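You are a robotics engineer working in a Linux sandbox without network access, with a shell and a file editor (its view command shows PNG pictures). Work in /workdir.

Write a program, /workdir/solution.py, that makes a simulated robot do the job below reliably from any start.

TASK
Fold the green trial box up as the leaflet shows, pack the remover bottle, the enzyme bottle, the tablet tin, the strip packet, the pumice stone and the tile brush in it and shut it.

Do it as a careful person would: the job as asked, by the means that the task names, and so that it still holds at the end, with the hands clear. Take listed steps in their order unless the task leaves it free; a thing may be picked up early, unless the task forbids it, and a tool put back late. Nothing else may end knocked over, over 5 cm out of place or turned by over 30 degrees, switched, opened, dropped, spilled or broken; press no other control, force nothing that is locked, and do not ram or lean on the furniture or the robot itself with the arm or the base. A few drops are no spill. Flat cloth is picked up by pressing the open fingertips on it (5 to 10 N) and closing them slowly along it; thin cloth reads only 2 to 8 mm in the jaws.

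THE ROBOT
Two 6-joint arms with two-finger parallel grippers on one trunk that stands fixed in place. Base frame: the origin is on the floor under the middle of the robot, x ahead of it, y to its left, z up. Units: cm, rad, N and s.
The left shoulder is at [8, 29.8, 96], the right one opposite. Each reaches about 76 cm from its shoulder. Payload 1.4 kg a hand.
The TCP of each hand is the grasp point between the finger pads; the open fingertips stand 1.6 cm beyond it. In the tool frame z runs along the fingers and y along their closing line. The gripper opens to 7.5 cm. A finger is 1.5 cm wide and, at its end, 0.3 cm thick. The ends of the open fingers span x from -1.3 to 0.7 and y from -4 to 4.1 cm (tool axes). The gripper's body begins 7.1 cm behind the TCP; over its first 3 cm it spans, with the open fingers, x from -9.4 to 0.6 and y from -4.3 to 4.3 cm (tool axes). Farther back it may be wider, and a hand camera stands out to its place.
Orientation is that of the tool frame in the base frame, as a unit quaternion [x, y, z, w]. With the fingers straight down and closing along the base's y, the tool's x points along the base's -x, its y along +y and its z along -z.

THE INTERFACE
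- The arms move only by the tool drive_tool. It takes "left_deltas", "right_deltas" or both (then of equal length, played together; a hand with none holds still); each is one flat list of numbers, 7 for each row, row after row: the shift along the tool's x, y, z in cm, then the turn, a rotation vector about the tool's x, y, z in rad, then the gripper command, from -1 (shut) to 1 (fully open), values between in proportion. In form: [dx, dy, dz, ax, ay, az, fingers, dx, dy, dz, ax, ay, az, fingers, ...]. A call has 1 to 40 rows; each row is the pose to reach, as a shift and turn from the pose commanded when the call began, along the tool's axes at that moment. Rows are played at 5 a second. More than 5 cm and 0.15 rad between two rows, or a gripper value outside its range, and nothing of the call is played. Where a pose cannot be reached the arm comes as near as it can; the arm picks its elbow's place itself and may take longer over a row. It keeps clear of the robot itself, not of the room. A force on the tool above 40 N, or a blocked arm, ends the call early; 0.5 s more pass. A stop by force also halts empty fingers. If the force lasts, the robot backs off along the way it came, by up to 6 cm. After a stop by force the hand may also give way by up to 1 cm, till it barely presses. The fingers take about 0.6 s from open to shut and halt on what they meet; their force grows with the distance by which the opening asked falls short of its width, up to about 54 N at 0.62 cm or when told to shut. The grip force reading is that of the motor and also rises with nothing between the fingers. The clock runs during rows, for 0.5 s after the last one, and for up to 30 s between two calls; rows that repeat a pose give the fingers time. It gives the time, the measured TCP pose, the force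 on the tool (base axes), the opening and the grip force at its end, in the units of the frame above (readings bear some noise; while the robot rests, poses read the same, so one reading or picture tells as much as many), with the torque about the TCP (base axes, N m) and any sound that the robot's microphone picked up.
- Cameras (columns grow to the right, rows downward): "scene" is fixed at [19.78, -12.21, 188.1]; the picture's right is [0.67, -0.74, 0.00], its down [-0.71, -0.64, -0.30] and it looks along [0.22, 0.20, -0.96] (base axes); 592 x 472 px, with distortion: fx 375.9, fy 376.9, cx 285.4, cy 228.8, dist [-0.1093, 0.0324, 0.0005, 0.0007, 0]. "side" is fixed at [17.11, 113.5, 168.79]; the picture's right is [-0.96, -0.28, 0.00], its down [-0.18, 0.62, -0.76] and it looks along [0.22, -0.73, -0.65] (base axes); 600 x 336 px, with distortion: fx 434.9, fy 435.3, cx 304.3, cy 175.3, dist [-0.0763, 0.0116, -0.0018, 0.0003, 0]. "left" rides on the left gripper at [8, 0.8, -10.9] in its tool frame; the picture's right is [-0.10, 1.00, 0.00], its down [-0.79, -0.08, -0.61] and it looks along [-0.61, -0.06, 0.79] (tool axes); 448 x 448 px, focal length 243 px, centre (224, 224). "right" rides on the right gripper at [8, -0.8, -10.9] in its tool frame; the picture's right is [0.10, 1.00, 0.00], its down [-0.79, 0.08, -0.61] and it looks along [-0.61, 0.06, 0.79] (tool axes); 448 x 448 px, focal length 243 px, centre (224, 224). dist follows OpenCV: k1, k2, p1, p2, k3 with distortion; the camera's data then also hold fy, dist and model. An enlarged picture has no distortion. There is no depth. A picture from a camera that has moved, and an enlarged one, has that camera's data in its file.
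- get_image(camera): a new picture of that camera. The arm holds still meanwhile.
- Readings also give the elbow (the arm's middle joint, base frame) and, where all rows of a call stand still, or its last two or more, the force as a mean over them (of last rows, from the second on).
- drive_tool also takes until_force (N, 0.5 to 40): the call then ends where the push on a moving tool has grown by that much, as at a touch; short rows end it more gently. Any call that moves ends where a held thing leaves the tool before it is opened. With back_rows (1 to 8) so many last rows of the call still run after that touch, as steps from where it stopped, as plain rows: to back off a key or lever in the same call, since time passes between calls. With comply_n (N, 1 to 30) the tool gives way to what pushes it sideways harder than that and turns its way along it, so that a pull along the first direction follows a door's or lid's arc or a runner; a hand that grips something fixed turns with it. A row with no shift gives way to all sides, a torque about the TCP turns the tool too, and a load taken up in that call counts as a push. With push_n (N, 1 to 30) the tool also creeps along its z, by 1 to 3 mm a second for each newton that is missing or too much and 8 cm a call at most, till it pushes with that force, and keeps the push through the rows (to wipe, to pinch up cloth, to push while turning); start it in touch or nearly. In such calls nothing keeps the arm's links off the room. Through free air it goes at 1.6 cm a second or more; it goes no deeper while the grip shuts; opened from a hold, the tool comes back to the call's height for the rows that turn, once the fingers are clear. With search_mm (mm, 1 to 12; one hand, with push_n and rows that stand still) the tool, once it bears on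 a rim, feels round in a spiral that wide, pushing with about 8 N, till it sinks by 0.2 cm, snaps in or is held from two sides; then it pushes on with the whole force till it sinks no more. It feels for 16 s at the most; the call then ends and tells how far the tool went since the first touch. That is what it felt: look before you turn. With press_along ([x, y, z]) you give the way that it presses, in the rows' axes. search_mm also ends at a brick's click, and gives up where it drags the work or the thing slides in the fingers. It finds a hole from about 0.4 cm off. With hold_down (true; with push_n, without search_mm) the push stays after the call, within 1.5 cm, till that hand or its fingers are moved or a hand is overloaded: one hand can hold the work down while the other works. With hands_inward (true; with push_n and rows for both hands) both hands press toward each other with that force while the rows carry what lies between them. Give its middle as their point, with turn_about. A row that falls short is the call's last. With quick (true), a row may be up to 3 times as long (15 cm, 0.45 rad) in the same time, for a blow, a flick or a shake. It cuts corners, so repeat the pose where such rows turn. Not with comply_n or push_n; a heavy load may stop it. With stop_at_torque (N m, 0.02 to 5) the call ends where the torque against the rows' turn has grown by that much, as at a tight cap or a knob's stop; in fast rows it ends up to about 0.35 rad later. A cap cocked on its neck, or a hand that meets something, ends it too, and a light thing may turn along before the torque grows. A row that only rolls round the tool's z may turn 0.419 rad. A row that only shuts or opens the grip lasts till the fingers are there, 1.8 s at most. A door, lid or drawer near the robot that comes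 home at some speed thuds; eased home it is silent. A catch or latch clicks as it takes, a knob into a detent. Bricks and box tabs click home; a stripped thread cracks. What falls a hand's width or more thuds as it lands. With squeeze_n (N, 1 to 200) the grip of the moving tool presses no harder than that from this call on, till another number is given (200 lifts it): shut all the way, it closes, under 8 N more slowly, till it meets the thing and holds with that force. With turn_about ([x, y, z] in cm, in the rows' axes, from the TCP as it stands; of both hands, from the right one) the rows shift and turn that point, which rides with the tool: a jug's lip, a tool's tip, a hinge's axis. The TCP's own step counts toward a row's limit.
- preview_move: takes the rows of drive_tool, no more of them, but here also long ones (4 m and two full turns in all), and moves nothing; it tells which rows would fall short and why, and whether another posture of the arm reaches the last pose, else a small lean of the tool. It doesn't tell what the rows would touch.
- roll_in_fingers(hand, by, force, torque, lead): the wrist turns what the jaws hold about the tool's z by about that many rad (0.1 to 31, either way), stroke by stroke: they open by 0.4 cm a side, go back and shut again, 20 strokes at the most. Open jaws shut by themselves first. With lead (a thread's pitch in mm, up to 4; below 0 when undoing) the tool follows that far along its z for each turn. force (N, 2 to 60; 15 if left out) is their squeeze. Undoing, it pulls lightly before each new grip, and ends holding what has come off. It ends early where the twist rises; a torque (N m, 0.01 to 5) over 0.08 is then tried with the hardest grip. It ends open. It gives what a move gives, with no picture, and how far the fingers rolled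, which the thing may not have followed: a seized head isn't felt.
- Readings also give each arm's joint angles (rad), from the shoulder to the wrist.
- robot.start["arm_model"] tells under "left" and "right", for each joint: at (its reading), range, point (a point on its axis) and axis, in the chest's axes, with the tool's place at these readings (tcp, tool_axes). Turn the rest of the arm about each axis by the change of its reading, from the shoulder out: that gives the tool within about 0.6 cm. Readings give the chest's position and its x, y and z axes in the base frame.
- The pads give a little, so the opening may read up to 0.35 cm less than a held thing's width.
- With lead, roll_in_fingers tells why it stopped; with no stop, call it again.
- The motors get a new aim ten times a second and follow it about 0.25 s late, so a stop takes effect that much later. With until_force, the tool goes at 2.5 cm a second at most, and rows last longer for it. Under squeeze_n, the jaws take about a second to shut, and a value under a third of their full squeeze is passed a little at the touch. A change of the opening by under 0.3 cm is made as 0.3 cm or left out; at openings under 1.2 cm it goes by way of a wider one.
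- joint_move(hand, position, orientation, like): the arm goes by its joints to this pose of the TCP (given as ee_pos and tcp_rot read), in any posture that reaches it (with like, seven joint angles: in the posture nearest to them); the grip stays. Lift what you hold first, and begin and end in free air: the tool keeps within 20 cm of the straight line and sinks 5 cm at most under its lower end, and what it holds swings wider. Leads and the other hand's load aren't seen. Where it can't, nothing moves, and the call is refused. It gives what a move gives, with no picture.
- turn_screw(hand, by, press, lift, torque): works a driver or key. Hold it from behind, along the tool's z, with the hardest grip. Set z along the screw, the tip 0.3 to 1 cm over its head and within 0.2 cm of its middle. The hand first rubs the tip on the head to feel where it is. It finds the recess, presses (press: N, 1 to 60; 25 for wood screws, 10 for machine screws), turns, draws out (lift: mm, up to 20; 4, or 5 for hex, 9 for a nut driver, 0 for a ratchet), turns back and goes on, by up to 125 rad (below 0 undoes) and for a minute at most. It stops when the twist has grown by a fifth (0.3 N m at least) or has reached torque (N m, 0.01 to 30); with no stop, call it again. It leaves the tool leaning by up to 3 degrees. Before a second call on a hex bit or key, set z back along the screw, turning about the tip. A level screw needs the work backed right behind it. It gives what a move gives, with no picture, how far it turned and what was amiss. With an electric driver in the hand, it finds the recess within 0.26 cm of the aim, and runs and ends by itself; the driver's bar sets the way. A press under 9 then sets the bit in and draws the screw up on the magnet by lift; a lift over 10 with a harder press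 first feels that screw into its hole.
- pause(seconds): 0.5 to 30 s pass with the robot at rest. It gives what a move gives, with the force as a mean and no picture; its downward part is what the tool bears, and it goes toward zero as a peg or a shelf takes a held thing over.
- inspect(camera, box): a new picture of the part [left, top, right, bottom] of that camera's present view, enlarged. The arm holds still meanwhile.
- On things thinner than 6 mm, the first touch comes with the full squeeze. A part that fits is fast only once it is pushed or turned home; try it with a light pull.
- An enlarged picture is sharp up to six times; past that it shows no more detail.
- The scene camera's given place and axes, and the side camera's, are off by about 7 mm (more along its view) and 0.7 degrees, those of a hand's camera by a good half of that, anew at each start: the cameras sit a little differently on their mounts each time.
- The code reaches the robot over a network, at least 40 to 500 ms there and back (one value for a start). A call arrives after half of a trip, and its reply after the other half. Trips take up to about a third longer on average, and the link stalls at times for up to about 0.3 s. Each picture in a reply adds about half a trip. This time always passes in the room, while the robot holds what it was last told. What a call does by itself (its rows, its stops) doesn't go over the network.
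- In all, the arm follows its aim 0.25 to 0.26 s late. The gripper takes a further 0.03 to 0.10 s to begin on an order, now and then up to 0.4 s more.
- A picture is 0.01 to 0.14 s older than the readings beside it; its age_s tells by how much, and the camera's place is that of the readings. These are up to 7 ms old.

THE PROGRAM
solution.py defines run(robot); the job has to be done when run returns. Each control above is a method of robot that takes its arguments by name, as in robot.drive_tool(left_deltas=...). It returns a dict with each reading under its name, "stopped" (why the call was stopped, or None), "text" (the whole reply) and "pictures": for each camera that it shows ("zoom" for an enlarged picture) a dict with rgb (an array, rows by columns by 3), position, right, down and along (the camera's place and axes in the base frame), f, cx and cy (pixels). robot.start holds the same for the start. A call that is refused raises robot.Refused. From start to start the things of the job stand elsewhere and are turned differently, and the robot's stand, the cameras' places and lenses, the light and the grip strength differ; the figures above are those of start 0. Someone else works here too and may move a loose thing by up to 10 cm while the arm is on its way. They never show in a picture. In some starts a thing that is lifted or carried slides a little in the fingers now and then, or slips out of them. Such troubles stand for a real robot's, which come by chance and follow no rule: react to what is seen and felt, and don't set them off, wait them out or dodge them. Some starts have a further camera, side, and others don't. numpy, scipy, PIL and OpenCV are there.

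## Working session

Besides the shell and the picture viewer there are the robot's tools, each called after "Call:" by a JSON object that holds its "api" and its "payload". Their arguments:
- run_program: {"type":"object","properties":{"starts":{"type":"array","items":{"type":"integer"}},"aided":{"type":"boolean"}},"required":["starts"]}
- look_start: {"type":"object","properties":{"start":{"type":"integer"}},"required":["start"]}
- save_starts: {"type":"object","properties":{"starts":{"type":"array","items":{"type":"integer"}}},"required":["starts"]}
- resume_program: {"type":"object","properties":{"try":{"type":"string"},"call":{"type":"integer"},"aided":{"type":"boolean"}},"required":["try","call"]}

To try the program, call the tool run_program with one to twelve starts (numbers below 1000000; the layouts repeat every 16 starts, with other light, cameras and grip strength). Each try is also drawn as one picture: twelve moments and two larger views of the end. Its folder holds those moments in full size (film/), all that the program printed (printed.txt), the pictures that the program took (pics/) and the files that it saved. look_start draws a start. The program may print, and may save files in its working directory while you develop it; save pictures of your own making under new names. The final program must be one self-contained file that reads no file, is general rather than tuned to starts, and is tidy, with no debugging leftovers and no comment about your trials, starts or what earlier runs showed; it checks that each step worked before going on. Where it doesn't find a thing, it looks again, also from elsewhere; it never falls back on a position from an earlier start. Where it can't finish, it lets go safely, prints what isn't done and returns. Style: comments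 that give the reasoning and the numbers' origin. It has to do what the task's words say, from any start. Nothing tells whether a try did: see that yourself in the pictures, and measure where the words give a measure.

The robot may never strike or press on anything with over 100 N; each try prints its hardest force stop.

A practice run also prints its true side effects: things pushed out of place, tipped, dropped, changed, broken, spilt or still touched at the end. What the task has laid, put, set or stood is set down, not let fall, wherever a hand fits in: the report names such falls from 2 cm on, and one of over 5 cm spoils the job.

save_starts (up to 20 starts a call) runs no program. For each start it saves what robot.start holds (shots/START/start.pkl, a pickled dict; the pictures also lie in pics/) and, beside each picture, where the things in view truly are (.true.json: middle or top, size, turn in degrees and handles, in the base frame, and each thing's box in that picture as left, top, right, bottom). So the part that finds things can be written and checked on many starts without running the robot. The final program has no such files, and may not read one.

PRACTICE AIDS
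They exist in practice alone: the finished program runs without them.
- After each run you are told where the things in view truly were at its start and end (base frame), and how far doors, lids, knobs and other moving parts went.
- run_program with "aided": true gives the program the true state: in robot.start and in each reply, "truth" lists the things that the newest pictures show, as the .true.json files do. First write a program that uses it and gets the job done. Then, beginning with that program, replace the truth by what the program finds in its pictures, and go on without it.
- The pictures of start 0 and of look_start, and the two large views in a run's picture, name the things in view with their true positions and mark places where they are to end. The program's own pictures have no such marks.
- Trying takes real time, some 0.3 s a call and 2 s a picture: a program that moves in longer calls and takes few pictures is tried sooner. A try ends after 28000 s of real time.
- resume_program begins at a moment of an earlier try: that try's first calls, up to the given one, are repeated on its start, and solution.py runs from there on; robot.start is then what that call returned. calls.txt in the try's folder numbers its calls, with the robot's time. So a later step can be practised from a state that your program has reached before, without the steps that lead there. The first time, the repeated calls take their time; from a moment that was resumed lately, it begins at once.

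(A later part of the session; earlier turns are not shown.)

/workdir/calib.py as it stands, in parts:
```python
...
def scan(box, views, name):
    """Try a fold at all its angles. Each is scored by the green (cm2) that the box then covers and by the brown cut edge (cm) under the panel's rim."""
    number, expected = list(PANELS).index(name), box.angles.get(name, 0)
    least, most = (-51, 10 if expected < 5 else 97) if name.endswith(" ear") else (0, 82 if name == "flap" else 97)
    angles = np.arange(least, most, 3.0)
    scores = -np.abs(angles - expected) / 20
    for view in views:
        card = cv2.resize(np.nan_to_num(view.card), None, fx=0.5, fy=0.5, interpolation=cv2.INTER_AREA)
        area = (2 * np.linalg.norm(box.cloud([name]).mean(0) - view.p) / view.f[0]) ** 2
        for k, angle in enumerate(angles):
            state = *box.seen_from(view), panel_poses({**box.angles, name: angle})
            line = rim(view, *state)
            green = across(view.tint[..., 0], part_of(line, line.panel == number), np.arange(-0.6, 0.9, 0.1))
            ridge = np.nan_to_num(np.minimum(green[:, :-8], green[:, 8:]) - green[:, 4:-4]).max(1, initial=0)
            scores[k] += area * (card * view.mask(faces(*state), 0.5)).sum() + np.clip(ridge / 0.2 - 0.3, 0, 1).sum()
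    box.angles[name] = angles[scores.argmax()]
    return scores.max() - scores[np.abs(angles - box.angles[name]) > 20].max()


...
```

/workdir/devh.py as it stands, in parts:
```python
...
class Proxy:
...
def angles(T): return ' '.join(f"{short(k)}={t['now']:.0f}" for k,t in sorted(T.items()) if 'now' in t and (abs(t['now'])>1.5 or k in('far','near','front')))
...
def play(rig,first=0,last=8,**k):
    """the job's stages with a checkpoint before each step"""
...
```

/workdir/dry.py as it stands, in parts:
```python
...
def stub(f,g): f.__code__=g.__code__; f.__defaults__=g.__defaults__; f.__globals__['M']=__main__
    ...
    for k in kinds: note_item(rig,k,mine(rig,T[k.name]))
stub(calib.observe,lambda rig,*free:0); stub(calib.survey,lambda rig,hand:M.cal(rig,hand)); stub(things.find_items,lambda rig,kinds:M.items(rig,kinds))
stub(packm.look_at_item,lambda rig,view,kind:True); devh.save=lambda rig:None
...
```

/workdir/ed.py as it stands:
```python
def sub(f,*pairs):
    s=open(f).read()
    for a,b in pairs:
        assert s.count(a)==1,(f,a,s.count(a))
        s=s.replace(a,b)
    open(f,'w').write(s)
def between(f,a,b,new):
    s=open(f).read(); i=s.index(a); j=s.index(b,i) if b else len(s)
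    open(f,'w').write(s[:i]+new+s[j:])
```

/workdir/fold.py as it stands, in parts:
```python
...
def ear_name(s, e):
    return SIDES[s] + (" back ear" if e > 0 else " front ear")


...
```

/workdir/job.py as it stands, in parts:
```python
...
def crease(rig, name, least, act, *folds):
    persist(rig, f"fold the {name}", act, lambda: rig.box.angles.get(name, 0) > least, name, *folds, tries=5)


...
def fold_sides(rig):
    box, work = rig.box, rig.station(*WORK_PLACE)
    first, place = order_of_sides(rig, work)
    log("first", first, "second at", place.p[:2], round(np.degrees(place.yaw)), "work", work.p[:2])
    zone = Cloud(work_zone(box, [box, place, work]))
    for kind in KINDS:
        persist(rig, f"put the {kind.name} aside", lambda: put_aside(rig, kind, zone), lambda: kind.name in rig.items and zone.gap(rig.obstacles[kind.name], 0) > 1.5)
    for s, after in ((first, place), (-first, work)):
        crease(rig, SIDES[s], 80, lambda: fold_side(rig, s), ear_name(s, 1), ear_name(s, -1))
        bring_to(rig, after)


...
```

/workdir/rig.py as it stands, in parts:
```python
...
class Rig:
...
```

```bash
cd /workdir; python3 - <<'E'
from ed import *
sub('calib.py',("10 if expected < 5 else 97","10 if expected < 20 else 97"))
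sub('job.py',("""ear_name(s, 1), ear_name(s, -1))
        bring_to""","""*ears)
        box.angles.update(dict.fromkeys(ears, min(box.angles[ear] for ear in ears)))
        bring_to"""),("        crease(rig, SIDES[s], 80,","        ears = ear_name(s, 1), ear_name(s, -1)\n        crease(rig, SIDES[s], 80,"))
sub('dry.py',("stub(calib.observe,lambda rig,*free:0)","""def obs(rig,*free):
    for n in free:
        rig.box.angles.setdefault(n,0)
        if n in('far','near') and rig.box.angles[n]<13: rig.box.angles[n]=18
    return 0
stub(calib.observe,lambda rig,*free:M.obs(rig,*free))"""))
E
cat > solution.py <<'E'
import sys; sys.path.insert(0,'/workdir')
from devh import *
@guard
def run(robot):
    play(Rig(Proxy(robot)))
E
(for s in 5 9 12 4; do python3 dry.py $s; done > /tmp/d1.txt 2>&1 &  for s in 14 15 6 10; do python3 dry.py $s; done > /tmp/d2.txt 2>&1; wait); cat /tmp/d1.txt /tmp/d2.txt
```

```text
5 . . side:-4.9/2.0 . . . . . . . side:-2.4/0.9 . over:-2.4/0.6 . . . . . . . . packe:-3.4/0.5 . . . . 65s
    first -1 second at [37.69 -0.54] 3 work [38.39 -0.54]
    aside remover bottle [ 33.48 -32.87] [ 33.48 -36.  ]
    aside tablet tin [ 48.61 -18.9 ] [ 54.67 -30.  ]
9 . . . side:-5.2/1.8 . . . . . . . . . over:-2.4/0.6 . . . . . . . . . stone:-4.3/0.5 . . . . 123s
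    first -1 second at [39.3  0. ] 3 work [39.3  0. ]
    aside remover bottle [ 33.84 -29.51] [ 32.5 -39. ]
    aside tile brush [62.33  1.47] [47.5 42. ]
12 . . side:-4.9/1.4 . . . . . . side:-3.1/0.9 . . over:-2.4/0.6 . . . . . . . . . . . . . 127s
    first -1 second at [40.52 -1.88] 3 work [40.52 -1.88]
    aside strip packet [37.07 32.18] [37.07 42.  ]
    aside pumice stone [57.6  17.12] [50.76 42.  ]
4 . . . . side:-4.3/1.9 . side:-8.6/1.2 . . . . . . side:-2.5/0.8 . over:-2.4/0.6 . . . . . . . . . . . . . 69s
    first 1 second at [41.46 -1.02] 3 work [38.46 -1.02]
    aside remover bottle [ 25.22 -17.17] [ 26. -36.]
    aside enzyme bottle [ 34.67 -29.35] [ 41. -36.]
    aside tablet tin [ 45.41 -24.42] [ 53. -33.]
    aside tile brush [46.8  39.01] [41. 48.]
14 . . . . side:-7.6/1.8 . . . . . . . . over:-2.4/0.6 . . . . . . . . . . . . . 109s
    first 1 second at [40.8  0. ] 21 work [39.3  0. ]
    aside enzyme bottle [ 41.35 -30.69] [ 44. -36.]
    aside tablet tin [ 51.87 -20.21] [ 41. -45.]
15 . . side:-5.2/1.3 . . . . . . side:-3.1/0.9 . . over:-2.5/0.6 . . . . . . . . . . brush:-3.7/0.8 . . . 81s
    first -1 second at [37.62  1.78] 3 work [37.62  1.78]
    aside enzyme bottle [ 57.26 -35.04] [ 48.98 -39.  ]
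    aside strip packet [37.17 40.44] [36.98 45.  ]
6 . . side:-5.0/1.5 . side:-12.6/0.9 . ear:-4.5/0.6 ear:-5.0/1.5 ear:-8.0/-0.2 . side:-4.0/0.7 side:-2.7/0.9 . over:-2.4/0.9 . . . . . bottl:-2.2/0.9 . . . . . . . 35s
    first 1 second at [39.5   1.86] 7 work [38.    1.86]
    aside tablet tin [ 47.92 -22.56] [ 56. -27.]
    aside pumice stone [37.03 37.46] [38. 45.]
10 . . side:-7.4/0.2 . side:-13.4/0.4 . ear:-4.4/0.7 ear:-5.0/0.7 ear:-8.4/-0.2 . side:-3.6/0.6 . . over:-2.4/0.9 . . . . . bottl:-9.4/-0.2 . . . . . . . 35s
    first 1 second at [38.    0.35] 12 work [38.    0.35]
    aside enzyme bottle [ 29.61 -32.18] [ 30.61 -39.  ]
    aside tile brush [49.76 33.89] [48.61 39.  ]
    DRY tight right -0.2 7.2 ['move', 'touch_down', 'pry']
    DRY tight right -0.2 52.7 ['move', 'pick_up', 'transfer']
```

Call:
{"api": "run_program", "payload": {"starts": [9,12,14,15,2,4,5,6,10,11,8,3], "aided": true}}

```text
start 9: the program ran to its end; ended at 1721 s after 649 calls; force stops 0; side effects: none; picture: runs/067_start9/film.png
truly, at the start (base frame, cm): green trial box middle [40.4, -6.6, 74.1], turned 9.0 degrees; remover bottle middle [33.5, -30.2, 75.1], turned -33.0 degrees; green trial box inside top [40.4, -6.5, 74.3], turned 9.0 degrees; enzyme bottle middle [44.4, -40.0, 75.1], turned 113.0 degrees; tablet tin middle [59.1, -42.0, 75.1], turned -84.0 degrees; strip packet middle [55.1, 31.3, 75.0], turned 145.0 degrees; pumice stone middle [73.4, 25.4, 75.1], turned 34.0 degrees; tile brush middle [62.3, 0.5, 75.1], turned 66.0 degrees; green trial box lid flap middle [34.9, 26.9, 74.1], turned to 0.0 degrees (shut 90.0, open 0.0); green trial box lid middle [36.6, 16.2, 74.1], turned to 0.0 degrees (shut 90.0, open 0.0); green trial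 box left lid wing middle [25.0, 14.6, 74.1], turned to 0.0 degrees (shut 90.0, open 0.0); green trial box right lid wing middle [48.2, 18.4, 74.1], turned to 0.0 degrees (shut 90.0, open 0.0); green trial box inner wall middle [43.3, -24.2, 74.1], turned to -0.0 degrees (shut 90.0, open 0.0); green trial box left front ear middle [29.7, -20.3, 74.1], turned to -0.0 degrees (shut 90.0, open 0.0); green trial box wall top middle [42.9, -21.3, 74.1], turned to -0.0 degrees (shut 90.0, open 0.0)
truly, at the end (base frame, cm): green trial box middle [42.4, -10.1, 74.2], turned 10.0 degrees; remover bottle middle [36.8, -14.0, 75.5], turned 102.0 degrees; green trial box inside top [42.4, -9.9, 74.3], turned 10.0 degrees; enzyme bottle middle [42.5, -12.5, 75.5], turned 100.0 degrees; tablet tin middle [48.5, -13.1, 75.5], turned -86.0 degrees; strip packet middle [37.2, -7.5, 75.3], turned -164.0 degrees; pumice stone middle [47.5, -7.2, 75.4], turned -170.0 degrees; tile brush middle [46.4, -3.5, 75.5], turned -169.0 degrees; green trial box left front ear middle [36.8, -20.1, 76.9], turned to 89.6 degrees (shut 90.0, open 0.0); green trial box wall top middle [43.9, -18.8, 79.5], turned to 82.5 degrees (shut 90.0, open 0.0); green trial box front wall middle [44.0, -19.2, 76.8], turned to 89.5 degrees (shut 90.0, open 0.0); green trial box inner wall middle [43.9, -18.5, 76.9], turned to 96.7 degrees (shut 90.0, open 0.0); green trial box lid flap middle [39.4, 7.2, 95.4], turned to 69.6 degrees (shut 90.0, open 0.0)
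truly, parts that move: green trial box lid flap turns from 90 (shut) to 0 (open) degrees: 0 at the start, -21.6 to 122.2 on the way, 69.6 at the end; green trial box lid turns from 90 (shut) to 0 (open) degrees: 0 at the start, -2.6 to 53.1 on the way, 26.5 at the end; green trial box left lid wing turns from 90 (shut) to 0 (open) degrees: 0 at the start, 0 to 145 on the way, 83.9 at the end; green trial box right lid wing turns from 90 (shut) to 0 (open) degrees: 0 at the start, -2 to 145.2 on the way, 67.5 at the end; green trial box inner wall turns from 90 (shut) to 0 (open) degrees: -0 at the start, -0.8 to 104.9 on the way, 96.7 at the end; green trial box left front ear turns from 90 (shut) to 0 (open) degrees: -0 at the start, -76.8 to 149.7 on the way, 89.6 at the end; green trial box wall top turns from 90 (shut) to 0 (open) degrees: -0 at the start, -1.1 to 82.7 on the way, 82.5 at the end; green trial box front wall turns from 90 (shut) to 0 (open) degrees: -0 at the start, -0.3 to 90.6 on the way, 89.5 at the end

start 12: the program ran to its end; ended at 1317 s after 515 calls; force stops 2, the hardest at 41 N; side effects: none; picture: runs/067_start12/film.png
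truly, at the start (base frame, cm): green trial box middle [46.5, -9.5, 74.1], turned 30.0 degrees; remover bottle middle [33.7, -52.8, 75.1], turned -69.0 degrees; green trial box inside top [46.4, -9.3, 74.3], turned 30.0 degrees; enzyme bottle middle [30.1, -38.8, 75.1], turned 93.0 degrees; tablet tin middle [57.2, -50.5, 75.1], turned 96.0 degrees; strip packet middle [36.9, 33.1, 75.0], turned 55.0 degrees; pumice stone middle [57.4, 18.0, 75.1], turned 139.0 degrees; tile brush middle [60.2, 36.3, 75.1], turned -65.0 degrees; green trial box left front ear middle [41.4, -26.1, 74.1], turned to -0.0 degrees (shut 90.0, open 0.0); green trial box left side middle [35.5, -16.0, 74.1], turned to 0.0 degrees (shut 90.0, open 0.0); green trial box left back ear middle [29.5, -5.8, 74.1], turned to 0.0 degrees (shut 90.0, open 0.0); green trial box front wall middle [52.5, -19.7, 74.1], turned to -0.0 degrees (shut 90.0, open 0.0); green trial box lid flap middle [29.3, 19.8, 74.1], turned to 0.0 degrees (shut 90.0, open 0.0); green trial box wall top middle [54.0, -22.3, 74.1], turned to -0.0 degrees (shut 90.0, open 0.0); green trial box inner wall middle [55.5, -24.8, 74.1], turned to -0.0 degrees (shut 90.0, open 0.0); green trial box right lid wing middle [44.8, 16.7, 74.1], turned to 0.0 degrees (shut 90.0, open 0.0)
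truly, at the end (base frame, cm): green trial box middle [42.1, -7.7, 74.1], turned 14.0 degrees; remover bottle middle [36.7, -10.7, 75.4], turned 105.0 degrees; green trial box inside top [42.1, -7.5, 74.3], turned 14.0 degrees; enzyme bottle middle [42.0, -9.5, 75.4], turned -76.0 degrees; tablet tin middle [48.2, -10.4, 75.4], turned 119.0 degrees; strip packet middle [36.8, -3.0, 75.3], turned 13.0 degrees; pumice stone middle [47.1, -4.8, 75.4], turned -167.0 degrees; tile brush middle [45.8, -0.8, 75.4], turned -167.0 degrees; green trial box lid flap middle [37.4, 11.8, 94.5], turned to 70.2 degrees (shut 90.0, open 0.0); green trial box left front ear middle [37.1, -18.0, 76.9], turned to 89.9 degrees (shut 90.0, open 0.0); green trial box wall top middle [44.2, -16.3, 79.5], turned to 79.6 degrees (shut 90.0, open 0.0)
truly, parts that move: green trial box left front ear turns from 90 (shut) to 0 (open) degrees: -0 at the start, -74.3 to 152.2 on the way, 89.9 at the end; green trial box left side turns from 90 (shut) to 0 (open) degrees: 0 at the start, 0 to 159.7 on the way, 88.6 at the end; green trial box left back ear turns from 90 (shut) to 0 (open) degrees: 0 at the start, -74.2 to 150.5 on the way, 85.2 at the end; green trial box front wall turns from 90 (shut) to 0 (open) degrees: -0 at the start, -0.1 to 90.5 on the way, 89.6 at the end; green trial box lid flap turns from 90 (shut) to 0 (open) degrees: 0 at the start, -21.3 to 124.1 on the way, 70.2 at the end; green trial box wall top turns from 90 (shut) to 0 (open) degrees: -0 at the start, -1.1 to 82 on the way, 79.6 at the end; green trial box inner wall turns from 90 (shut) to 0 (open) degrees: -0 at the start, -0.8 to 108.7 on the way, 99.5 at the end; green trial box right lid wing turns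 from 90 (shut) to 0 (open) degrees: 0 at the start, 0 to 146.5 on the way, 75.3 at the end

start 14: the program ran to its end; ended at 1060 s after 448 calls; force stops 0; side effects: none; picture: runs/067_start14/film.png
truly, at the start (base frame, cm): green trial box middle [28.8, -0.6, 74.1], turned 8.0 degrees; remover bottle middle [30.0, -41.8, 75.1], turned 33.0 degrees; green trial box inside top [28.8, -0.4, 74.3], turned 8.0 degrees; enzyme bottle middle [40.6, -31.6, 75.1], turned 161.0 degrees; tablet tin middle [51.2, -21.2, 75.1], turned -146.0 degrees; strip packet middle [46.1, 45.4, 75.0], turned 129.0 degrees; pumice stone middle [22.9, 47.1, 75.1], turned -2.0 degrees; tile brush middle [33.0, 44.2, 75.1], turned 159.0 degrees; green trial box back wall middle [27.1, 11.1, 74.1], turned to -0.0 degrees (shut 90.0, open 0.0); green trial box lid middle [25.5, 22.3, 74.1], turned to 0.0 degrees (shut 90.0, open 0.0); green trial box right back ear middle [39.8, 12.8, 74.1], turned to 0.0 degrees (shut 90.0, open 0.0); green trial box right lid wing middle [37.1, 24.3, 74.1], turned to 0.0 degrees (shut 90.0, open 0.0); green trial box left back ear middle [14.5, 9.2, 74.1], turned to 0.0 degrees (shut 90.0, open 0.0); green trial box left lid wing middle [13.8, 21.0, 74.1], turned to 0.0 degrees (shut 90.0, open 0.0); green trial box right side middle [41.5, 1.2, 74.1], turned to 0.0 degrees (shut 90.0, open 0.0); green trial box lid flap middle [24.0, 33.0, 74.1], turned to 0.0 degrees (shut 90.0, open 0.0)
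truly, at the end (base frame, cm): green trial box middle [40.5, -1.6, 74.1], turned 10.0 degrees; remover bottle middle [35.3, -5.0, 75.4], turned 100.0 degrees; green trial box inside top [40.5, -1.4, 74.3], turned 10.0 degrees; enzyme bottle middle [40.5, -3.9, 75.4], turned -78.0 degrees; tablet tin middle [46.6, -4.9, 75.4], turned -144.0 degrees; strip packet middle [35.2, 3.1, 75.3], turned -169.0 degrees; pumice stone middle [45.6, 0.5, 75.4], turned 10.0 degrees; tile brush middle [44.3, 4.8, 75.4], turned -169.0 degrees
truly, parts that move: green trial box back wall turns from 90 (shut) to 0 (open) degrees: -0 at the start, -0.2 to 90.5 on the way, 90.4 at the end; green trial box lid turns from 90 (shut) to 0 (open) degrees: 0 at the start, -2.9 to 91.8 on the way, 91.8 at the end; green trial box right back ear turns from 90 (shut) to 0 (open) degrees: 0 at the start, -28.2 to 153.1 on the way, 90 at the end; green trial box right lid wing turns from 90 (shut) to 0 (open) degrees: 0 at the start, -1.5 to 145.9 on the way, 87.4 at the end; green trial box left back ear turns from 90 (shut) to 0 (open) degrees: 0 at the start, -27.9 to 146.9 on the way, 90 at the end; green trial box left lid wing turns from 90 (shut) to 0 (open) degrees: 0 at the start, 0 to 145.9 on the way, 88 at the end; green trial box right side turns from 90 (shut) to 0 (open) degrees: 0 at the start, 0 to 147 on the way, 89.6 at the end; green trial box lid flap turns from 90 (shut) to 0 (open) degrees: 0 at the start, -19.5 to 123.9 on the way, 88.5 at the end

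start 15: the program ran to its end; ended at 832 s after 316 calls; force stops 0; side effects: none; picture: runs/067_start15/film.png
truly, at the start (base frame, cm): green trial box middle [46.2, -7.6, 74.1], turned 36.0 degrees; remover bottle middle [52.3, -53.1, 75.1], turned 165.0 degrees; green trial box inside top [46.1, -7.5, 74.3], turned 36.0 degrees; enzyme bottle middle [58.6, -36.4, 75.1], turned 168.0 degrees; tablet tin middle [38.5, -51.4, 75.1], turned 142.0 degrees; strip packet middle [38.2, 39.0, 75.0], turned -69.0 degrees; pumice stone middle [60.7, 27.0, 75.1], turned 104.0 degrees; tile brush middle [70.8, 20.6, 75.1], turned 60.0 degrees; green trial box left side middle [35.8, -15.1, 74.1], turned to 0.0 degrees (shut 90.0, open 0.0); green trial box left front ear middle [42.7, -24.7, 74.1], turned to -0.0 degrees (shut 90.0, open 0.0); green trial box left back ear middle [29.0, -5.6, 74.1], turned to 0.0 degrees (shut 90.0, open 0.0); green trial box front wall middle [53.1, -17.2, 74.1], turned to -0.0 degrees (shut 90.0, open 0.0); green trial box wall top middle [54.9, -19.7, 74.1], turned to -0.0 degrees (shut 90.0, open 0.0); green trial box lid flap middle [26.3, 19.9, 74.1], turned to 0.0 degrees (shut 90.0, open 0.0); green trial box inner wall middle [56.6, -22.0, 74.1], turned to -0.0 degrees (shut 90.0, open 0.0); green trial box back wall middle [39.3, 2.0, 74.1], turned to -0.0 degrees (shut 90.0, open 0.0)
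truly, at the end (base frame, cm): green trial box middle [39.9, 0.5, 74.2], turned 6.0 degrees; remover bottle middle [52.3, -53.1, 75.1], turned 165.0 degrees; green trial box inside top [39.9, 0.7, 74.3], turned 6.0 degrees; enzyme bottle middle [49.9, -40.1, 75.1], turned 166.0 degrees; tablet tin middle [38.5, -51.4, 75.1], turned 142.0 degrees; strip packet middle [38.3, 44.3, 75.0], turned -69.0 degrees; pumice stone middle [60.7, 27.0, 75.1], turned 104.0 degrees; tile brush middle [70.8, 20.6, 75.1], turned 60.0 degrees; green trial box lid flap middle [36.5, 34.3, 74.2], turned to 0.0 degrees (shut 90.0, open 0.0); green trial box left lid wing middle [25.8, 22.7, 74.2], turned to -0.0 degrees (shut 90.0, open 0.0); green trial box lid middle [37.6, 23.5, 74.2], turned to -0.2 degrees (shut 90.0, open 0.0); green trial box right lid wing middle [49.3, 25.0, 74.2], turned to 0.1 degrees (shut 90.0, open 0.0)
truly, parts that move: green trial box left side turns from 90 (shut) to 0 (open) degrees: 0 at the start, 0 to 145.8 on the way, 87.3 at the end; green trial box left front ear turns from 90 (shut) to 0 (open) degrees: -0 at the start, -26.6 to 147.2 on the way, 82.6 at the end; green trial box left back ear turns from 90 (shut) to 0 (open) degrees: 0 at the start, -26.6 to 147 on the way, 82.4 at the end; green trial box front wall turns from 90 (shut) to 0 (open) degrees: -0 at the start, -0.1 to 0.9 on the way, -0 at the end; green trial box wall top turns from 90 (shut) to 0 (open) degrees: -0 at the start, -0.9 to 0.7 on the way, 0.1 at the end; green trial box lid flap turns from 90 (shut) to 0 (open) degrees: 0 at the start, 0 to 0 on the way, 0 at the end; green trial box inner wall turns from 90 (shut) to 0 (open) degrees: -0 at the start, -1 to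 0.2 on the way, 0.2 at the end; green trial box back wall turns from 90 (shut) to 0 (open) degrees: -0 at the start, -0.5 to 0.2 on the way, 0.2 at the end

start 2: the program ran to its end; ended at 1232 s after 439 calls; force stops 0; side effects: none; picture: runs/067_start2/film.png
truly, at the start (base frame, cm): green trial box middle [29.5, -1.6, 74.1], turned 12.0 degrees; remover bottle middle [30.8, -33.1, 75.1], turned -115.0 degrees; green trial box inside top [29.5, -1.4, 74.3], turned 12.0 degrees; enzyme bottle middle [61.3, -38.8, 75.1], turned -172.0 degrees; tablet tin middle [49.5, -27.7, 75.1], turned 4.0 degrees; strip packet middle [38.6, 54.0, 75.0], turned -76.0 degrees; pumice stone middle [42.6, 30.1, 75.1], turned -69.0 degrees; tile brush middle [30.2, 41.7, 75.1], turned -74.0 degrees; green trial box front wall middle [32.0, -13.2, 74.1], turned to -0.0 degrees (shut 90.0, open 0.0); green trial box right lid wing middle [36.2, 23.8, 74.1], turned to 0.0 degrees (shut 90.0, open 0.0); green trial box wall top middle [32.6, -16.1, 74.1], turned to -0.0 degrees (shut 90.0, open 0.0); green trial box inner wall middle [33.2, -19.0, 74.1], turned to -0.0 degrees (shut 90.0, open 0.0); green trial box lid middle [24.7, 21.0, 74.1], turned to 0.0 degrees (shut 90.0, open 0.0); green trial box right back ear middle [39.6, 12.6, 74.1], turned to 0.0 degrees (shut 90.0, open 0.0); green trial box left front ear middle [19.5, -15.8, 74.1], turned to -0.0 degrees (shut 90.0, open 0.0); green trial box back wall middle [27.1, 10.0, 74.1], turned to -0.0 degrees (shut 90.0, open 0.0)
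truly, at the end (base frame, cm): green trial box middle [40.8, -1.7, 74.1], turned 11.0 degrees; remover bottle middle [35.3, -5.2, 75.4], turned -79.0 degrees; green trial box inside top [40.7, -1.5, 74.3], turned 11.0 degrees; enzyme bottle middle [40.5, -3.7, 75.4], turned -79.0 degrees; tablet tin middle [47.1, -4.9, 75.4], turned 2.0 degrees; strip packet middle [36.4, 2.8, 75.3], turned 13.0 degrees; pumice stone middle [46.0, 0.5, 75.4], turned 9.0 degrees; tile brush middle [44.5, 5.0, 75.4], turned 10.0 degrees
truly, parts that move: green trial box front wall turns from 90 (shut) to 0 (open) degrees: -0 at the start, -0.1 to 90.5 on the way, 89.5 at the end; green trial box right lid wing turns from 90 (shut) to 0 (open) degrees: 0 at the start, -0.8 to 146.3 on the way, 88 at the end; green trial box wall top turns from 90 (shut) to 0 (open) degrees: -0 at the start, -1.3 to 89.5 on the way, 85 at the end; green trial box inner wall turns from 90 (shut) to 0 (open) degrees: -0 at the start, -0.9 to 106.4 on the way, 94.2 at the end; green trial box lid turns from 90 (shut) to 0 (open) degrees: 0 at the start, -2.3 to 91.7 on the way, 91.7 at the end; green trial box right back ear turns from 90 (shut) to 0 (open) degrees: 0 at the start, -70.5 to 155.9 on the way, 90 at the end; green trial box left front ear turns from 90 (shut) to 0 (open) degrees: -0 at the start, -62.5 to 152.1 on the way, 89.6 at the end; green trial box back wall turns from 90 (shut) to 0 (open) degrees: -0 at the start, -0.2 to 90.5 on the way, 90.4 at the end

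start 4: the program ran to its end; ended at 1274 s after 499 calls; force stops 2, the hardest at 41 N; side effects: none; picture: runs/067_start4/film.png
truly, at the start (base frame, cm): green trial box middle [29.5, 9.7, 74.1], turned -3.0 degrees; remover bottle middle [25.9, -16.3, 75.1], turned -43.0 degrees; green trial box inside top [29.6, 9.8, 74.3], turned -3.0 degrees; enzyme bottle middle [35.2, -28.6, 75.1], turned -17.0 degrees; tablet tin middle [46.0, -23.8, 75.1], turned 109.0 degrees; strip packet middle [23.5, 53.5, 75.0], turned 143.0 degrees; pumice stone middle [53.2, 49.1, 75.1], turned 81.0 degrees; tile brush middle [48.2, 39.6, 75.1], turned -46.0 degrees; green trial box lid flap middle [31.1, 43.6, 74.1], turned to 0.0 degrees (shut 90.0, open 0.0); green trial box left lid wing middle [18.8, 33.7, 74.1], turned to 0.0 degrees (shut 90.0, open 0.0); green trial box lid middle [30.6, 32.8, 74.1], turned to 0.0 degrees (shut 90.0, open 0.0); green trial box right lid wing middle [42.4, 32.6, 74.1], turned to 0.0 degrees (shut 90.0, open 0.0); green trial box left back ear middle [17.3, 22.0, 74.1], turned to 0.0 degrees (shut 90.0, open 0.0); green trial box inner wall middle [28.8, -8.1, 74.1], turned to -0.0 degrees (shut 90.0, open 0.0); green trial box back wall middle [30.1, 21.5, 74.1], turned to -0.0 degrees (shut 90.0, open 0.0); green trial box wall top middle [28.9, -5.1, 74.1], turned to -0.0 degrees (shut 90.0, open 0.0)
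truly, at the end (base frame, cm): green trial box middle [41.4, -4.6, 74.1], turned 13.0 degrees; remover bottle middle [36.1, -8.7, 75.4], turned 103.0 degrees; green trial box inside top [41.3, -4.4, 74.3], turned 13.0 degrees; enzyme bottle middle [41.2, -7.2, 75.4], turned 103.0 degrees; tablet tin middle [47.5, -7.8, 75.4], turned 110.0 degrees; strip packet middle [35.7, -0.3, 75.3], turned -166.0 degrees; pumice stone middle [45.8, -2.3, 75.4], turned 12.0 degrees; tile brush middle [44.8, 1.9, 75.4], turned 12.0 degrees; green trial box lid flap middle [37.0, 14.9, 94.6], turned to 70.3 degrees (shut 90.0, open 0.0); green trial box lid middle [37.6, 12.2, 85.4], turned to 16.8 degrees (shut 90.0, open 0.0); green trial box left lid wing middle [28.2, 8.4, 86.7], turned to 83.5 degrees (shut 90.0, open 0.0)
truly, parts that move: green trial box lid flap turns from 90 (shut) to 0 (open) degrees: 0 at the start, -14.5 to 124.4 on the way, 70.3 at the end; green trial box left lid wing turns from 90 (shut) to 0 (open) degrees: 0 at the start, -0.7 to 145.4 on the way, 83.5 at the end; green trial box lid turns from 90 (shut) to 0 (open) degrees: 0 at the start, -2.8 to 40.7 on the way, 16.8 at the end; green trial box right lid wing turns from 90 (shut) to 0 (open) degrees: 0 at the start, -1.2 to 145.1 on the way, 75 at the end; green trial box left back ear turns from 90 (shut) to 0 (open) degrees: 0 at the start, -28.8 to 148.4 on the way, 85.6 at the end; green trial box inner wall turns from 90 (shut) to 0 (open) degrees: -0 at the start, -0.7 to 110.4 on the way, 99.7 at the end; green trial box back wall turns from 90 (shut) to 0 (open) degrees: -0 at the start, -0.2 to 91 on the way, 43.8 at the end; green trial box wall top turns from 90 (shut) to 0 (open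) degrees: -0 at the start, -0.9 to 81.2 on the way, 79.4 at the end

start 5: the program ran to its end; ended at 1156 s after 470 calls; force stops 0; side effects: none; picture: runs/067_start5/film.png
truly, at the start (base frame, cm): green trial box middle [45.1, 10.2, 74.1], turned -12.0 degrees; remover bottle middle [34.0, -32.5, 75.1], turned -116.0 degrees; green trial box inside top [45.1, 10.3, 74.3], turned -12.0 degrees; enzyme bottle middle [62.7, -22.3, 75.1], turned 155.0 degrees; tablet tin middle [49.1, -18.5, 75.1], turned -179.0 degrees; strip packet middle [68.6, 45.9, 75.0], turned -176.0 degrees; pumice stone middle [38.6, 51.9, 75.1], turned 125.0 degrees; tile brush middle [53.8, 59.0, 75.1], turned 64.0 degrees; green trial box left lid wing middle [38.3, 35.5, 74.1], turned to 0.0 degrees (shut 90.0, open 0.0); green trial box lid flap middle [52.0, 43.4, 74.1], turned to 0.0 degrees (shut 90.0, open 0.0); green trial box inner wall middle [41.4, -7.2, 74.1], turned to -0.0 degrees (shut 90.0, open 0.0); green trial box lid middle [49.8, 32.8, 74.1], turned to 0.0 degrees (shut 90.0, open 0.0); green trial box left back ear middle [34.9, 24.3, 74.1], turned to 0.0 degrees (shut 90.0, open 0.0); green trial box wall top middle [42.0, -4.4, 74.1], turned to -0.0 degrees (shut 90.0, open 0.0)
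truly, at the end (base frame, cm): green trial box middle [40.1, -1.9, 74.1], turned 10.0 degrees; remover bottle middle [34.5, -5.5, 75.4], turned 100.0 degrees; green trial box inside top [40.1, -1.7, 74.3], turned 10.0 degrees; enzyme bottle middle [39.8, -4.4, 75.4], turned -79.0 degrees; tablet tin middle [46.1, -5.3, 75.4], turned -179.0 degrees; strip packet middle [35.2, 2.8, 75.3], turned -171.0 degrees; pumice stone middle [45.0, 0.8, 75.4], turned -170.0 degrees; tile brush middle [44.4, 4.9, 75.4], turned 10.0 degrees
truly, parts that move: green trial box left lid wing turns from 90 (shut) to 0 (open) degrees: 0 at the start, -0.3 to 144.7 on the way, 88 at the end; green trial box lid flap turns from 90 (shut) to 0 (open) degrees: 0 at the start, -20.6 to 122.7 on the way, 88.5 at the end; green trial box inner wall turns from 90 (shut) to 0 (open) degrees: -0 at the start, -1.5 to 106.5 on the way, 95.9 at the end; green trial box lid turns from 90 (shut) to 0 (open) degrees: 0 at the start, -1.9 to 91.8 on the way, 91.8 at the end; green trial box left back ear turns from 90 (shut) to 0 (open) degrees: 0 at the start, -70.8 to 148.5 on the way, 90 at the end; green trial box wall top turns from 90 (shut) to 0 (open) degrees: -0 at the start, -0 to 84 on the way, 83.3 at the end; green trial box left side turns from 90 (shut) to 0 (open) degrees: 0 at the start, 0 to 158.6 on the way, 88.9 at the end; green trial box back wall turns from 90 (shut) to 0 (open) degrees: -0 at the start, -0.2 to 90.5 on the way, 90.4 at the end

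start 6: the program ran to its end; ended at 1183 s after 489 calls; force stops 1, the hardest at 40 N; side effects: none; picture: runs/067_start6/film.png
truly, at the start (base frame, cm): green trial box middle [29.6, -2.5, 74.1], turned 15.0 degrees; remover bottle middle [23.9, -31.9, 75.1], turned -79.0 degrees; green trial box inside top [29.6, -2.4, 74.3], turned 15.0 degrees; enzyme bottle middle [42.5, -34.0, 75.1], turned -1.0 degrees; tablet tin middle [47.7, -23.8, 75.1], turned 89.0 degrees; strip packet middle [27.2, 53.5, 75.0], turned 70.0 degrees; pumice stone middle [36.7, 36.2, 75.1], turned 140.0 degrees; tile brush middle [58.3, 35.4, 75.1], turned 143.0 degrees; green trial box front wall middle [32.7, -13.9, 74.1], turned to -0.0 degrees (shut 90.0, open 0.0); green trial box wall top middle [33.5, -16.8, 74.1], turned to -0.0 degrees (shut 90.0, open 0.0); green trial box inner wall middle [34.3, -19.7, 74.1], turned to -0.0 degrees (shut 90.0, open 0.0); green trial box right side middle [42.0, 0.8, 74.1], turned to 0.0 degrees (shut 90.0, open 0.0); green trial box right front ear middle [45.1, -10.5, 74.1], turned to -0.0 degrees (shut 90.0, open 0.0); green trial box left side middle [17.3, -5.9, 74.1], turned to 0.0 degrees (shut 90.0, open 0.0); green trial box left front ear middle [20.3, -17.2, 74.1], turned to -0.0 degrees (shut 90.0, open 0.0); green trial box back wall middle [26.6, 8.9, 74.1], turned to -0.0 degrees (shut 90.0, open 0.0)
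truly, at the end (base frame, cm): green trial box middle [37.5, -1.6, 74.1], turned 10.0 degrees; remover bottle middle [31.9, -4.9, 75.4], turned 99.0 degrees; green trial box inside top [37.4, -1.4, 74.3], turned 10.0 degrees; enzyme bottle middle [37.3, -4.0, 75.4], turned 99.0 degrees; tablet tin middle [43.4, -5.0, 75.4], turned 128.0 degrees; strip packet middle [32.3, 3.2, 75.3], turned 10.0 degrees; pumice stone middle [42.5, 0.6, 75.4], turned -171.0 degrees; tile brush middle [41.9, 5.0, 75.4], turned -170.0 degrees
truly, parts that move: green trial box front wall turns from 90 (shut) to 0 (open) degrees: -0 at the start, -0.1 to 90.5 on the way, 89.5 at the end; green trial box wall top turns from 90 (shut) to 0 (open) degrees: -0 at the start, -1.3 to 89.2 on the way, 86.6 at the end; green trial box inner wall turns from 90 (shut) to 0 (open) degrees: -0 at the start, -0.9 to 104.2 on the way, 92.6 at the end; green trial box right side turns from 90 (shut) to 0 (open) degrees: 0 at the start, 0 to 159.6 on the way, 89.1 at the end; green trial box right front ear turns from 90 (shut) to 0 (open) degrees: -0 at the start, -74 to 153.5 on the way, 89.6 at the end; green trial box left side turns from 90 (shut) to 0 (open) degrees: 0 at the start, 0 to 153.4 on the way, 89.1 at the end; green trial box left front ear turns from 90 (shut) to 0 (open) degrees: -0 at the start, -53.5 to 145.7 on the way, 89.6 at the end; green trial box back wall turns from 90 (shut) to 0 (open) degrees: -0 at the start, -0.2 to 90.5 on the way, 88.7 at the end

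start 10: the program ran to its end; ended at 870 s after 416 calls; force stops 0; side effects: none; picture: runs/067_start10/film.png
truly, at the start (base frame, cm): green trial box middle [35.3, -3.2, 74.1], turned -3.0 degrees; remover bottle middle [20.6, -25.1, 75.1], turned 98.0 degrees; green trial box inside top [35.3, -3.0, 74.3], turned -3.0 degrees; enzyme bottle middle [29.5, -32.4, 75.1], turned 48.0 degrees; tablet tin middle [58.4, -28.1, 75.1], turned 80.0 degrees; strip packet middle [35.9, 50.6, 75.0], turned 174.0 degrees; pumice stone middle [30.2, 43.3, 75.1], turned 57.0 degrees; tile brush middle [49.2, 33.8, 75.1], turned 117.0 degrees; green trial box front wall middle [34.6, -15.0, 74.1], turned to -0.0 degrees (shut 90.0, open 0.0); green trial box wall top middle [34.4, -18.0, 74.1], turned to -0.0 degrees (shut 90.0, open 0.0); green trial box left front ear middle [21.8, -14.1, 74.1], turned to -0.0 degrees (shut 90.0, open 0.0); green trial box inner wall middle [34.3, -20.9, 74.1], turned to -0.0 degrees (shut 90.0, open 0.0); green trial box left side middle [22.5, -2.4, 74.1], turned to 0.0 degrees (shut 90.0, open 0.0); green trial box right front ear middle [47.4, -15.6, 74.1], turned to -0.0 degrees (shut 90.0, open 0.0); green trial box right side middle [48.1, -3.9, 74.1], turned to 0.0 degrees (shut 90.0, open 0.0); green trial box back wall middle [36.0, 8.6, 74.1], turned to -0.0 degrees (shut 90.0, open 0.0)
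truly, at the end (base frame, cm): green trial box middle [36.2, -0.3, 74.1], turned 11.0 degrees; remover bottle middle [20.6, -25.1, 75.1], turned 98.0 degrees; green trial box inside top [36.2, -0.1, 74.3], turned 11.0 degrees; enzyme bottle middle [30.2, -39.6, 75.1], turned 49.0 degrees; tablet tin middle [58.4, -28.1, 75.1], turned 80.0 degrees; strip packet middle [35.9, 50.6, 75.0], turned 174.0 degrees; pumice stone middle [30.2, 43.3, 75.1], turned 57.0 degrees; tile brush middle [50.8, 38.6, 75.1], turned 113.0 degrees; green trial box lid flap middle [29.8, 33.1, 74.2], turned to 0.0 degrees (shut 90.0, open 0.0); green trial box lid middle [31.8, 22.4, 74.2], turned to -0.1 degrees (shut 90.0, open 0.0); green trial box left lid wing middle [20.2, 20.5, 74.2], turned to 0.0 degrees (shut 90.0, open 0.0); green trial box right lid wing middle [43.3, 25.0, 74.2], turned to 0.0 degrees (shut 90.0, open 0.0); green trial box inner wall middle [39.6, -17.7, 74.2], turned to 0.1 degrees (shut 90.0, open 0.0); green trial box left front ear middle [25.9, -14.3, 74.2], turned to 0.0 degrees (shut 90.0, open 0.0)
truly, parts that move: green trial box front wall turns from 90 (shut) to 0 (open) degrees: -0 at the start, -0 to 0.5 on the way, 0.3 at the end; green trial box wall top turns from 90 (shut) to 0 (open) degrees: -0 at the start, -0 to 0.2 on the way, 0.1 at the end; green trial box left front ear turns from 90 (shut) to 0 (open) degrees: -0 at the start, -0 to -0 on the way, 0 at the end; green trial box inner wall turns from 90 (shut) to 0 (open) degrees: -0 at the start, -0 to 0.2 on the way, 0.1 at the end; green trial box left side turns from 90 (shut) to 0 (open) degrees: 0 at the start, 0 to 0.1 on the way, 0.1 at the end; green trial box right front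 ear turns from 90 (shut) to 0 (open) degrees: -0 at the start, -22.8 to -0 on the way, -8.9 at the end; green trial box right side turns from 90 (shut) to 0 (open) degrees: 0 at the start, 0 to 144.5 on the way, 85.4 at the end; green trial box back wall turns from 90 (shut) to 0 (open) degrees: -0 at the start, -0 to 0.1 on the way, 0.1 at the end

start 11: the program ran to its end; ended at 1387 s after 545 calls; force stops 0; side effects: none; picture: runs/067_start11/film.png
truly, at the start (base frame, cm): green trial box middle [52.8, 3.5, 74.1], turned 22.0 degrees; remover bottle middle [36.5, -21.3, 75.1], turned 127.0 degrees; green trial box inside top [52.7, 3.6, 74.3], turned 22.0 degrees; enzyme bottle middle [50.0, -33.0, 75.1], turned 62.0 degrees; tablet tin middle [64.7, -21.1, 75.1], turned 88.0 degrees; strip packet middle [54.2, 55.2, 75.0], turned -159.0 degrees; pumice stone middle [42.2, 53.1, 75.1], turned 152.0 degrees; tile brush middle [64.5, 31.3, 75.1], turned -6.0 degrees; green trial box lid flap middle [40.0, 34.9, 74.1], turned to 0.0 degrees (shut 90.0, open 0.0); green trial box left lid wing middle [33.0, 20.8, 74.1], turned to 0.0 degrees (shut 90.0, open 0.0); green trial box lid middle [44.0, 24.9, 74.1], turned to 0.0 degrees (shut 90.0, open 0.0); green trial box left front ear middle [45.4, -12.2, 74.1], turned to -0.0 degrees (shut 90.0, open 0.0); green trial box right lid wing middle [54.8, 29.7, 74.1], turned to 0.0 degrees (shut 90.0, open 0.0)
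truly, at the end (base frame, cm): green trial box middle [41.2, -5.4, 74.1], turned 11.0 degrees; remover bottle middle [36.0, -8.7, 75.4], turned -80.0 degrees; green trial box inside top [41.2, -5.3, 74.3], turned 11.0 degrees; enzyme bottle middle [41.2, -7.8, 75.4], turned 101.0 degrees; tablet tin middle [47.4, -8.6, 75.4], turned 31.0 degrees; strip packet middle [36.3, -0.4, 75.3], turned -168.0 degrees; pumice stone middle [46.3, -2.8, 75.4], turned -169.0 degrees; tile brush middle [45.2, 1.4, 75.4], turned 9.0 degrees; green trial box left front ear middle [35.7, -15.5, 76.9], turned to 89.6 degrees (shut 90.0, open 0.0); green trial box wall top middle [42.8, -14.1, 79.5], turned to 84.0 degrees (shut 90.0, open 0.0); green trial box lid flap middle [42.7, -13.2, 79.7], turned to 91.8 degrees (shut 90.0, open 0.0); green trial box front wall middle [42.9, -14.4, 76.8], turned to 89.5 degrees (shut 90.0, open 0.0)
truly, parts that move: green trial box lid flap turns from 90 (shut) to 0 (open) degrees: 0 at the start, -18.2 to 123.9 on the way, 91.8 at the end; green trial box left lid wing turns from 90 (shut) to 0 (open) degrees: 0 at the start, 0 to 144.7 on the way, 87.7 at the end; green trial box lid turns from 90 (shut) to 0 (open) degrees: 0 at the start, -3.2 to 86.2 on the way, 84.8 at the end; green trial box left front ear turns from 90 (shut) to 0 (open) degrees: -0 at the start, -74.7 to 154.4 on the way, 89.6 at the end; green trial box right lid wing turns from 90 (shut) to 0 (open) degrees: 0 at the start, 0 to 146.5 on the way, 87.7 at the end; green trial box back wall turns from 90 (shut) to 0 (open) degrees: -0 at the start, -0.2 to 90.5 on the way, 87 at the end; green trial box right back ear turns from 90 (shut) to 0 (open) degrees: 0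 at the start, -60 to 152.1 on the way, 89.4 at the end; green trial box left back ear turns from 90 (shut) to 0 (open) degrees: 0 at the start, -74.7 to 147.8 on the way, 89.4 at the end

start 8: the program ran to its end; ended at 791 s after 329 calls; force stops 0; side effects: none; picture: runs/067_start8/film.png
truly, at the start (base frame, cm): green trial box middle [43.6, 6.9, 74.1], turned 26.0 degrees; remover bottle middle [33.0, -28.1, 75.1], turned 24.0 degrees; green trial box inside top [43.6, 7.1, 74.3], turned 26.0 degrees; enzyme bottle middle [46.8, -31.3, 75.1], turned -119.0 degrees; tablet tin middle [67.8, -33.0, 75.1], turned -31.0 degrees; strip packet middle [67.3, 24.8, 75.0], turned -2.0 degrees; pumice stone middle [51.6, 42.9, 75.1], turned 46.0 degrees; tile brush middle [43.4, 53.3, 75.1], turned -77.0 degrees; green trial box left back ear middle [27.0, 11.9, 74.1], turned to 0.0 degrees (shut 90.0, open 0.0); green trial box left lid wing middle [22.8, 22.9, 74.1], turned to 0.0 degrees (shut 90.0, open 0.0); green trial box back wall middle [38.5, 17.5, 74.1], turned to -0.0 degrees (shut 90.0, open 0.0); green trial box lid middle [33.5, 27.7, 74.1], turned to -0.0 degrees (shut 90.0, open 0.0); green trial box left front ear middle [37.3, -9.3, 74.1], turned to -0.0 degrees (shut 90.0, open 0.0); green trial box left side middle [32.1, 1.3, 74.1], turned to 0.0 degrees (shut 90.0, open 0.0); green trial box lid flap middle [28.8, 37.5, 74.1], turned to 0.0 degrees (shut 90.0, open 0.0); green trial box right lid wing middle [44.0, 33.2, 74.1], turned to 0.0 degrees (shut 90.0, open 0.0)
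truly, at the end (base frame, cm): green trial box middle [39.8, -0.1, 74.1], turned 4.0 degrees; remover bottle middle [33.2, -36.4, 75.1], turned 24.0 degrees; green trial box inside top [39.8, 0.1, 74.3], turned 4.0 degrees; enzyme bottle middle [47.9, -36.3, 75.1], turned -119.0 degrees; tablet tin middle [67.8, -33.0, 75.1], turned -31.0 degrees; strip packet middle [67.3, 24.8, 75.0], turned -2.0 degrees; pumice stone middle [51.6, 42.9, 75.1], turned 46.0 degrees; tile brush middle [43.4, 53.3, 75.1], turned -77.0 degrees; green trial box lid flap middle [37.4, 33.8, 74.2], turned to 0.0 degrees (shut 90.0, open 0.0); green trial box left lid wing middle [26.4, 22.5, 74.2], turned to 0.0 degrees (shut 90.0, open 0.0); green trial box lid middle [38.2, 23.0, 74.2], turned to -0.2 degrees (shut 90.0, open 0.0); green trial box right lid wing middle [49.9, 24.2, 74.2], turned to 0.0 degrees (shut 90.0, open 0.0); green trial box inner wall middle [41.1, -17.8, 74.2], turned to 0.2 degrees (shut 90.0, open 0.0)
truly, parts that move: green trial box left back ear turns from 90 (shut) to 0 (open) degrees: 0 at the start, -21.2 to 146.8 on the way, 81.5 at the end; green trial box left lid wing turns from 90 (shut) to 0 (open) degrees: 0 at the start, 0 to 0 on the way, 0 at the end; green trial box back wall turns from 90 (shut) to 0 (open) degrees: -0 at the start, -0.2 to 0.6 on the way, 0.2 at the end; green trial box lid turns from 90 (shut) to 0 (open) degrees: -0 at the start, -0.2 to 0.3 on the way, -0.2 at the end; green trial box left front ear turns from 90 (shut) to 0 (open) degrees: -0 at the start, -44.5 to 148.1 on the way, 82.3 at the end; green trial box left side turns from 90 (shut) to 0 (open) degrees: 0 at the start, 0 to 150.9 on the way, 90 at the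 end; green trial box lid flap turns from 90 (shut) to 0 (open) degrees: 0 at the start, 0 to 0 on the way, 0 at the end; green trial box right lid wing turns from 90 (shut) to 0 (open) degrees: 0 at the start, 0 to 0.1 on the way, 0 at the end

start 3: the program ran to its end; ended at 1133 s after 498 calls; force stops 0; side effects: none; picture: runs/067_start3/film.png
truly, at the start (base frame, cm): green trial box middle [34.7, -4.8, 74.1], turned 27.0 degrees; remover bottle middle [23.4, -30.7, 75.1], turned -3.0 degrees; green trial box inside top [34.6, -4.7, 74.3], turned 27.0 degrees; enzyme bottle middle [37.2, -38.8, 75.1], turned -171.0 degrees; tablet tin middle [58.1, -25.8, 75.1], turned -64.0 degrees; strip packet middle [38.0, 54.8, 75.0], turned -22.0 degrees; pumice stone middle [28.4, 40.9, 75.1], turned -159.0 degrees; tile brush middle [47.1, 38.1, 75.1], turned 56.0 degrees; green trial box left side middle [23.3, -10.7, 74.1], turned to 0.0 degrees (shut 90.0, open 0.0); green trial box left front ear middle [28.7, -21.2, 74.1], turned to -0.0 degrees (shut 90.0, open 0.0); green trial box front wall middle [40.1, -15.3, 74.1], turned to -0.0 degrees (shut 90.0, open 0.0); green trial box wall top middle [41.5, -18.0, 74.1], turned to -0.0 degrees (shut 90.0, open 0.0); green trial box inner wall middle [42.9, -20.6, 74.1], turned to -0.0 degrees (shut 90.0, open 0.0); green trial box left back ear middle [17.9, -0.3, 74.1], turned to 0.0 degrees (shut 90.0, open 0.0); green trial box lid middle [24.1, 15.7, 74.1], turned to -0.0 degrees (shut 90.0, open 0.0); green trial box back wall middle [29.3, 5.7, 74.1], turned to -0.0 degrees (shut 90.0, open 0.0)
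truly, at the end (base frame, cm): green trial box middle [40.4, -1.2, 74.1], turned 10.0 degrees; remover bottle middle [35.0, -4.5, 75.4], turned 101.0 degrees; green trial box inside top [40.4, -1.0, 74.3], turned 10.0 degrees; enzyme bottle middle [40.2, -3.8, 75.4], turned 103.0 degrees; tablet tin middle [46.8, -4.4, 75.4], turned -63.0 degrees; strip packet middle [36.0, 3.6, 75.3], turned 14.0 degrees; pumice stone middle [45.4, 0.8, 75.4], turned -172.0 degrees; tile brush middle [44.6, 5.1, 75.4], turned 10.0 degrees
truly, parts that move: green trial box left side turns from 90 (shut) to 0 (open) degrees: 0 at the start, 0 to 156.6 on the way, 88.9 at the end; green trial box left front ear turns from 90 (shut) to 0 (open) degrees: -0 at the start, -57.3 to 148.1 on the way, 89.6 at the end; green trial box front wall turns from 90 (shut) to 0 (open) degrees: -0 at the start, -0.3 to 90.5 on the way, 89.5 at the end; green trial box wall top turns from 90 (shut) to 0 (open) degrees: -0 at the start, -1.1 to 82.2 on the way, 81.4 at the end; green trial box inner wall turns from 90 (shut) to 0 (open) degrees: -0 at the start, -0.9 to 109.7 on the way, 97.8 at the end; green trial box left back ear turns from 90 (shut) to 0 (open) degrees: 0 at the start, -36 to 147.3 on the way, 90.2 at the end; green trial box lid turns from 90 (shut) to 0 (open) degrees: -0 at the start, -2.5 to 91.8 on the way, 91.8 at the end; green trial box back wall turns from 90 (shut) to 0 (open) degrees: -0 at the start, -0.2 to 90.5 on the way, 90.4 at the end
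```

```bash
cd /workdir; for s in 9 12 14 15 2 4 5 6 10 11 8 3; do echo "== $s $(grep -c '^STEP' runs/067_start$s/log.txt) $(tail -1 runs/067_start$s/log.txt | cut -c1-30)"; grep -E "^Trouble|^FAILED|^EXC" runs/067_start$s/log.txt | sed -E 's/Trouble while trying to //; s/; the commanded pose.*//; s/stopped in row [0-9]+ //; s/\(hand on something outside\)//' | cut -c1-130 | uniq -c; done
```

```text
== 9 41 took 3321 s, cpu 156 calls,rea
      2 fold the near: the near side slips off the finger
      1 fold the front: the finger didn't get under the front
      1 pack the enzyme bottle: (right hand): the held thing left the tool
      1 pack the pumice stone: (left hand): the held thing left the tool
      1 shut the lid: the box can't be made out
      1 FAILED 8 the box can't be made out ['shut:116', 'persist:20', 'observe:102']
== 12 37 took 2644 s, cpu 122 calls,rea
      2 fold the front: the finger didn't get under the front
      2 shut the lid: (right hand): the force on the tool passed its limit at 41 N (the readings are from after the stop)
      1 FAILED 8 the box can't be made out ['shut:116', 'persist:20', 'observe:102']
== 14 37 took 2124 s, cpu 96 calls,real
      1 fold the front: the finger didn't get under the front
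== 15 20 took 1561 s, cpu 75 calls,real
      5 fold the front: the finger didn't get under the front
      1 FAILED 3 couldn't fold the front ['fold_front:82', 'crease:26', 'persist:22']
== 2 37 took 2328 s, cpu 103 calls,rea
== 4 38 took 2363 s, cpu 107 calls,rea
      2 fold the front: the finger didn't get under the front
      1 roll the inner wall over: (right hand): the force on the tool passed its limit at 40 N (the readings are from after the stop)
      1 shut the lid: (right hand): the force on the tool passed its limit at 41 N (the readings are from after the stop)
      1 FAILED 8 the box can't be made out ['shut:116', 'persist:20', 'observe:102']
== 5 37 took 2205 s, cpu 82 calls,real
      1 fold the near: a pose was out of reach
      1 fold the front: the finger didn't get under the front
== 6 38 took 2299 s, cpu 77 calls,real
      1 fold the near: (right hand): the force on the tool passed its limit at 40 N (the readings are from after the stop)
      1 fold the front: the finger didn't get under the front
== 10 11 took 1594 s, cpu 59 calls,real
      5 fold the near: the near side slips off the finger
      1 FAILED 1 couldn't fold the near ['fold_sides:68', 'crease:26', 'persist:22']
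== 11 41 took 2546 s, cpu 102 calls,rea
      4 fold the front: the finger didn't get under the front
      1 shut the lid: the box can't be made out
== 8 21 took 1566 s, cpu 100 calls,rea
      5 fold the front: the finger didn't get under the front
      1 FAILED 3 couldn't fold the front ['fold_front:82', 'crease:26', 'persist:22']
== 3 39 took 2248 s, cpu 139 calls,rea
      1 fold the front: the finger didn't get under the front
      1 pack the remover bottle: (right hand): the held thing left the tool
      1 pack the pumice stone: the box can't be made out
```

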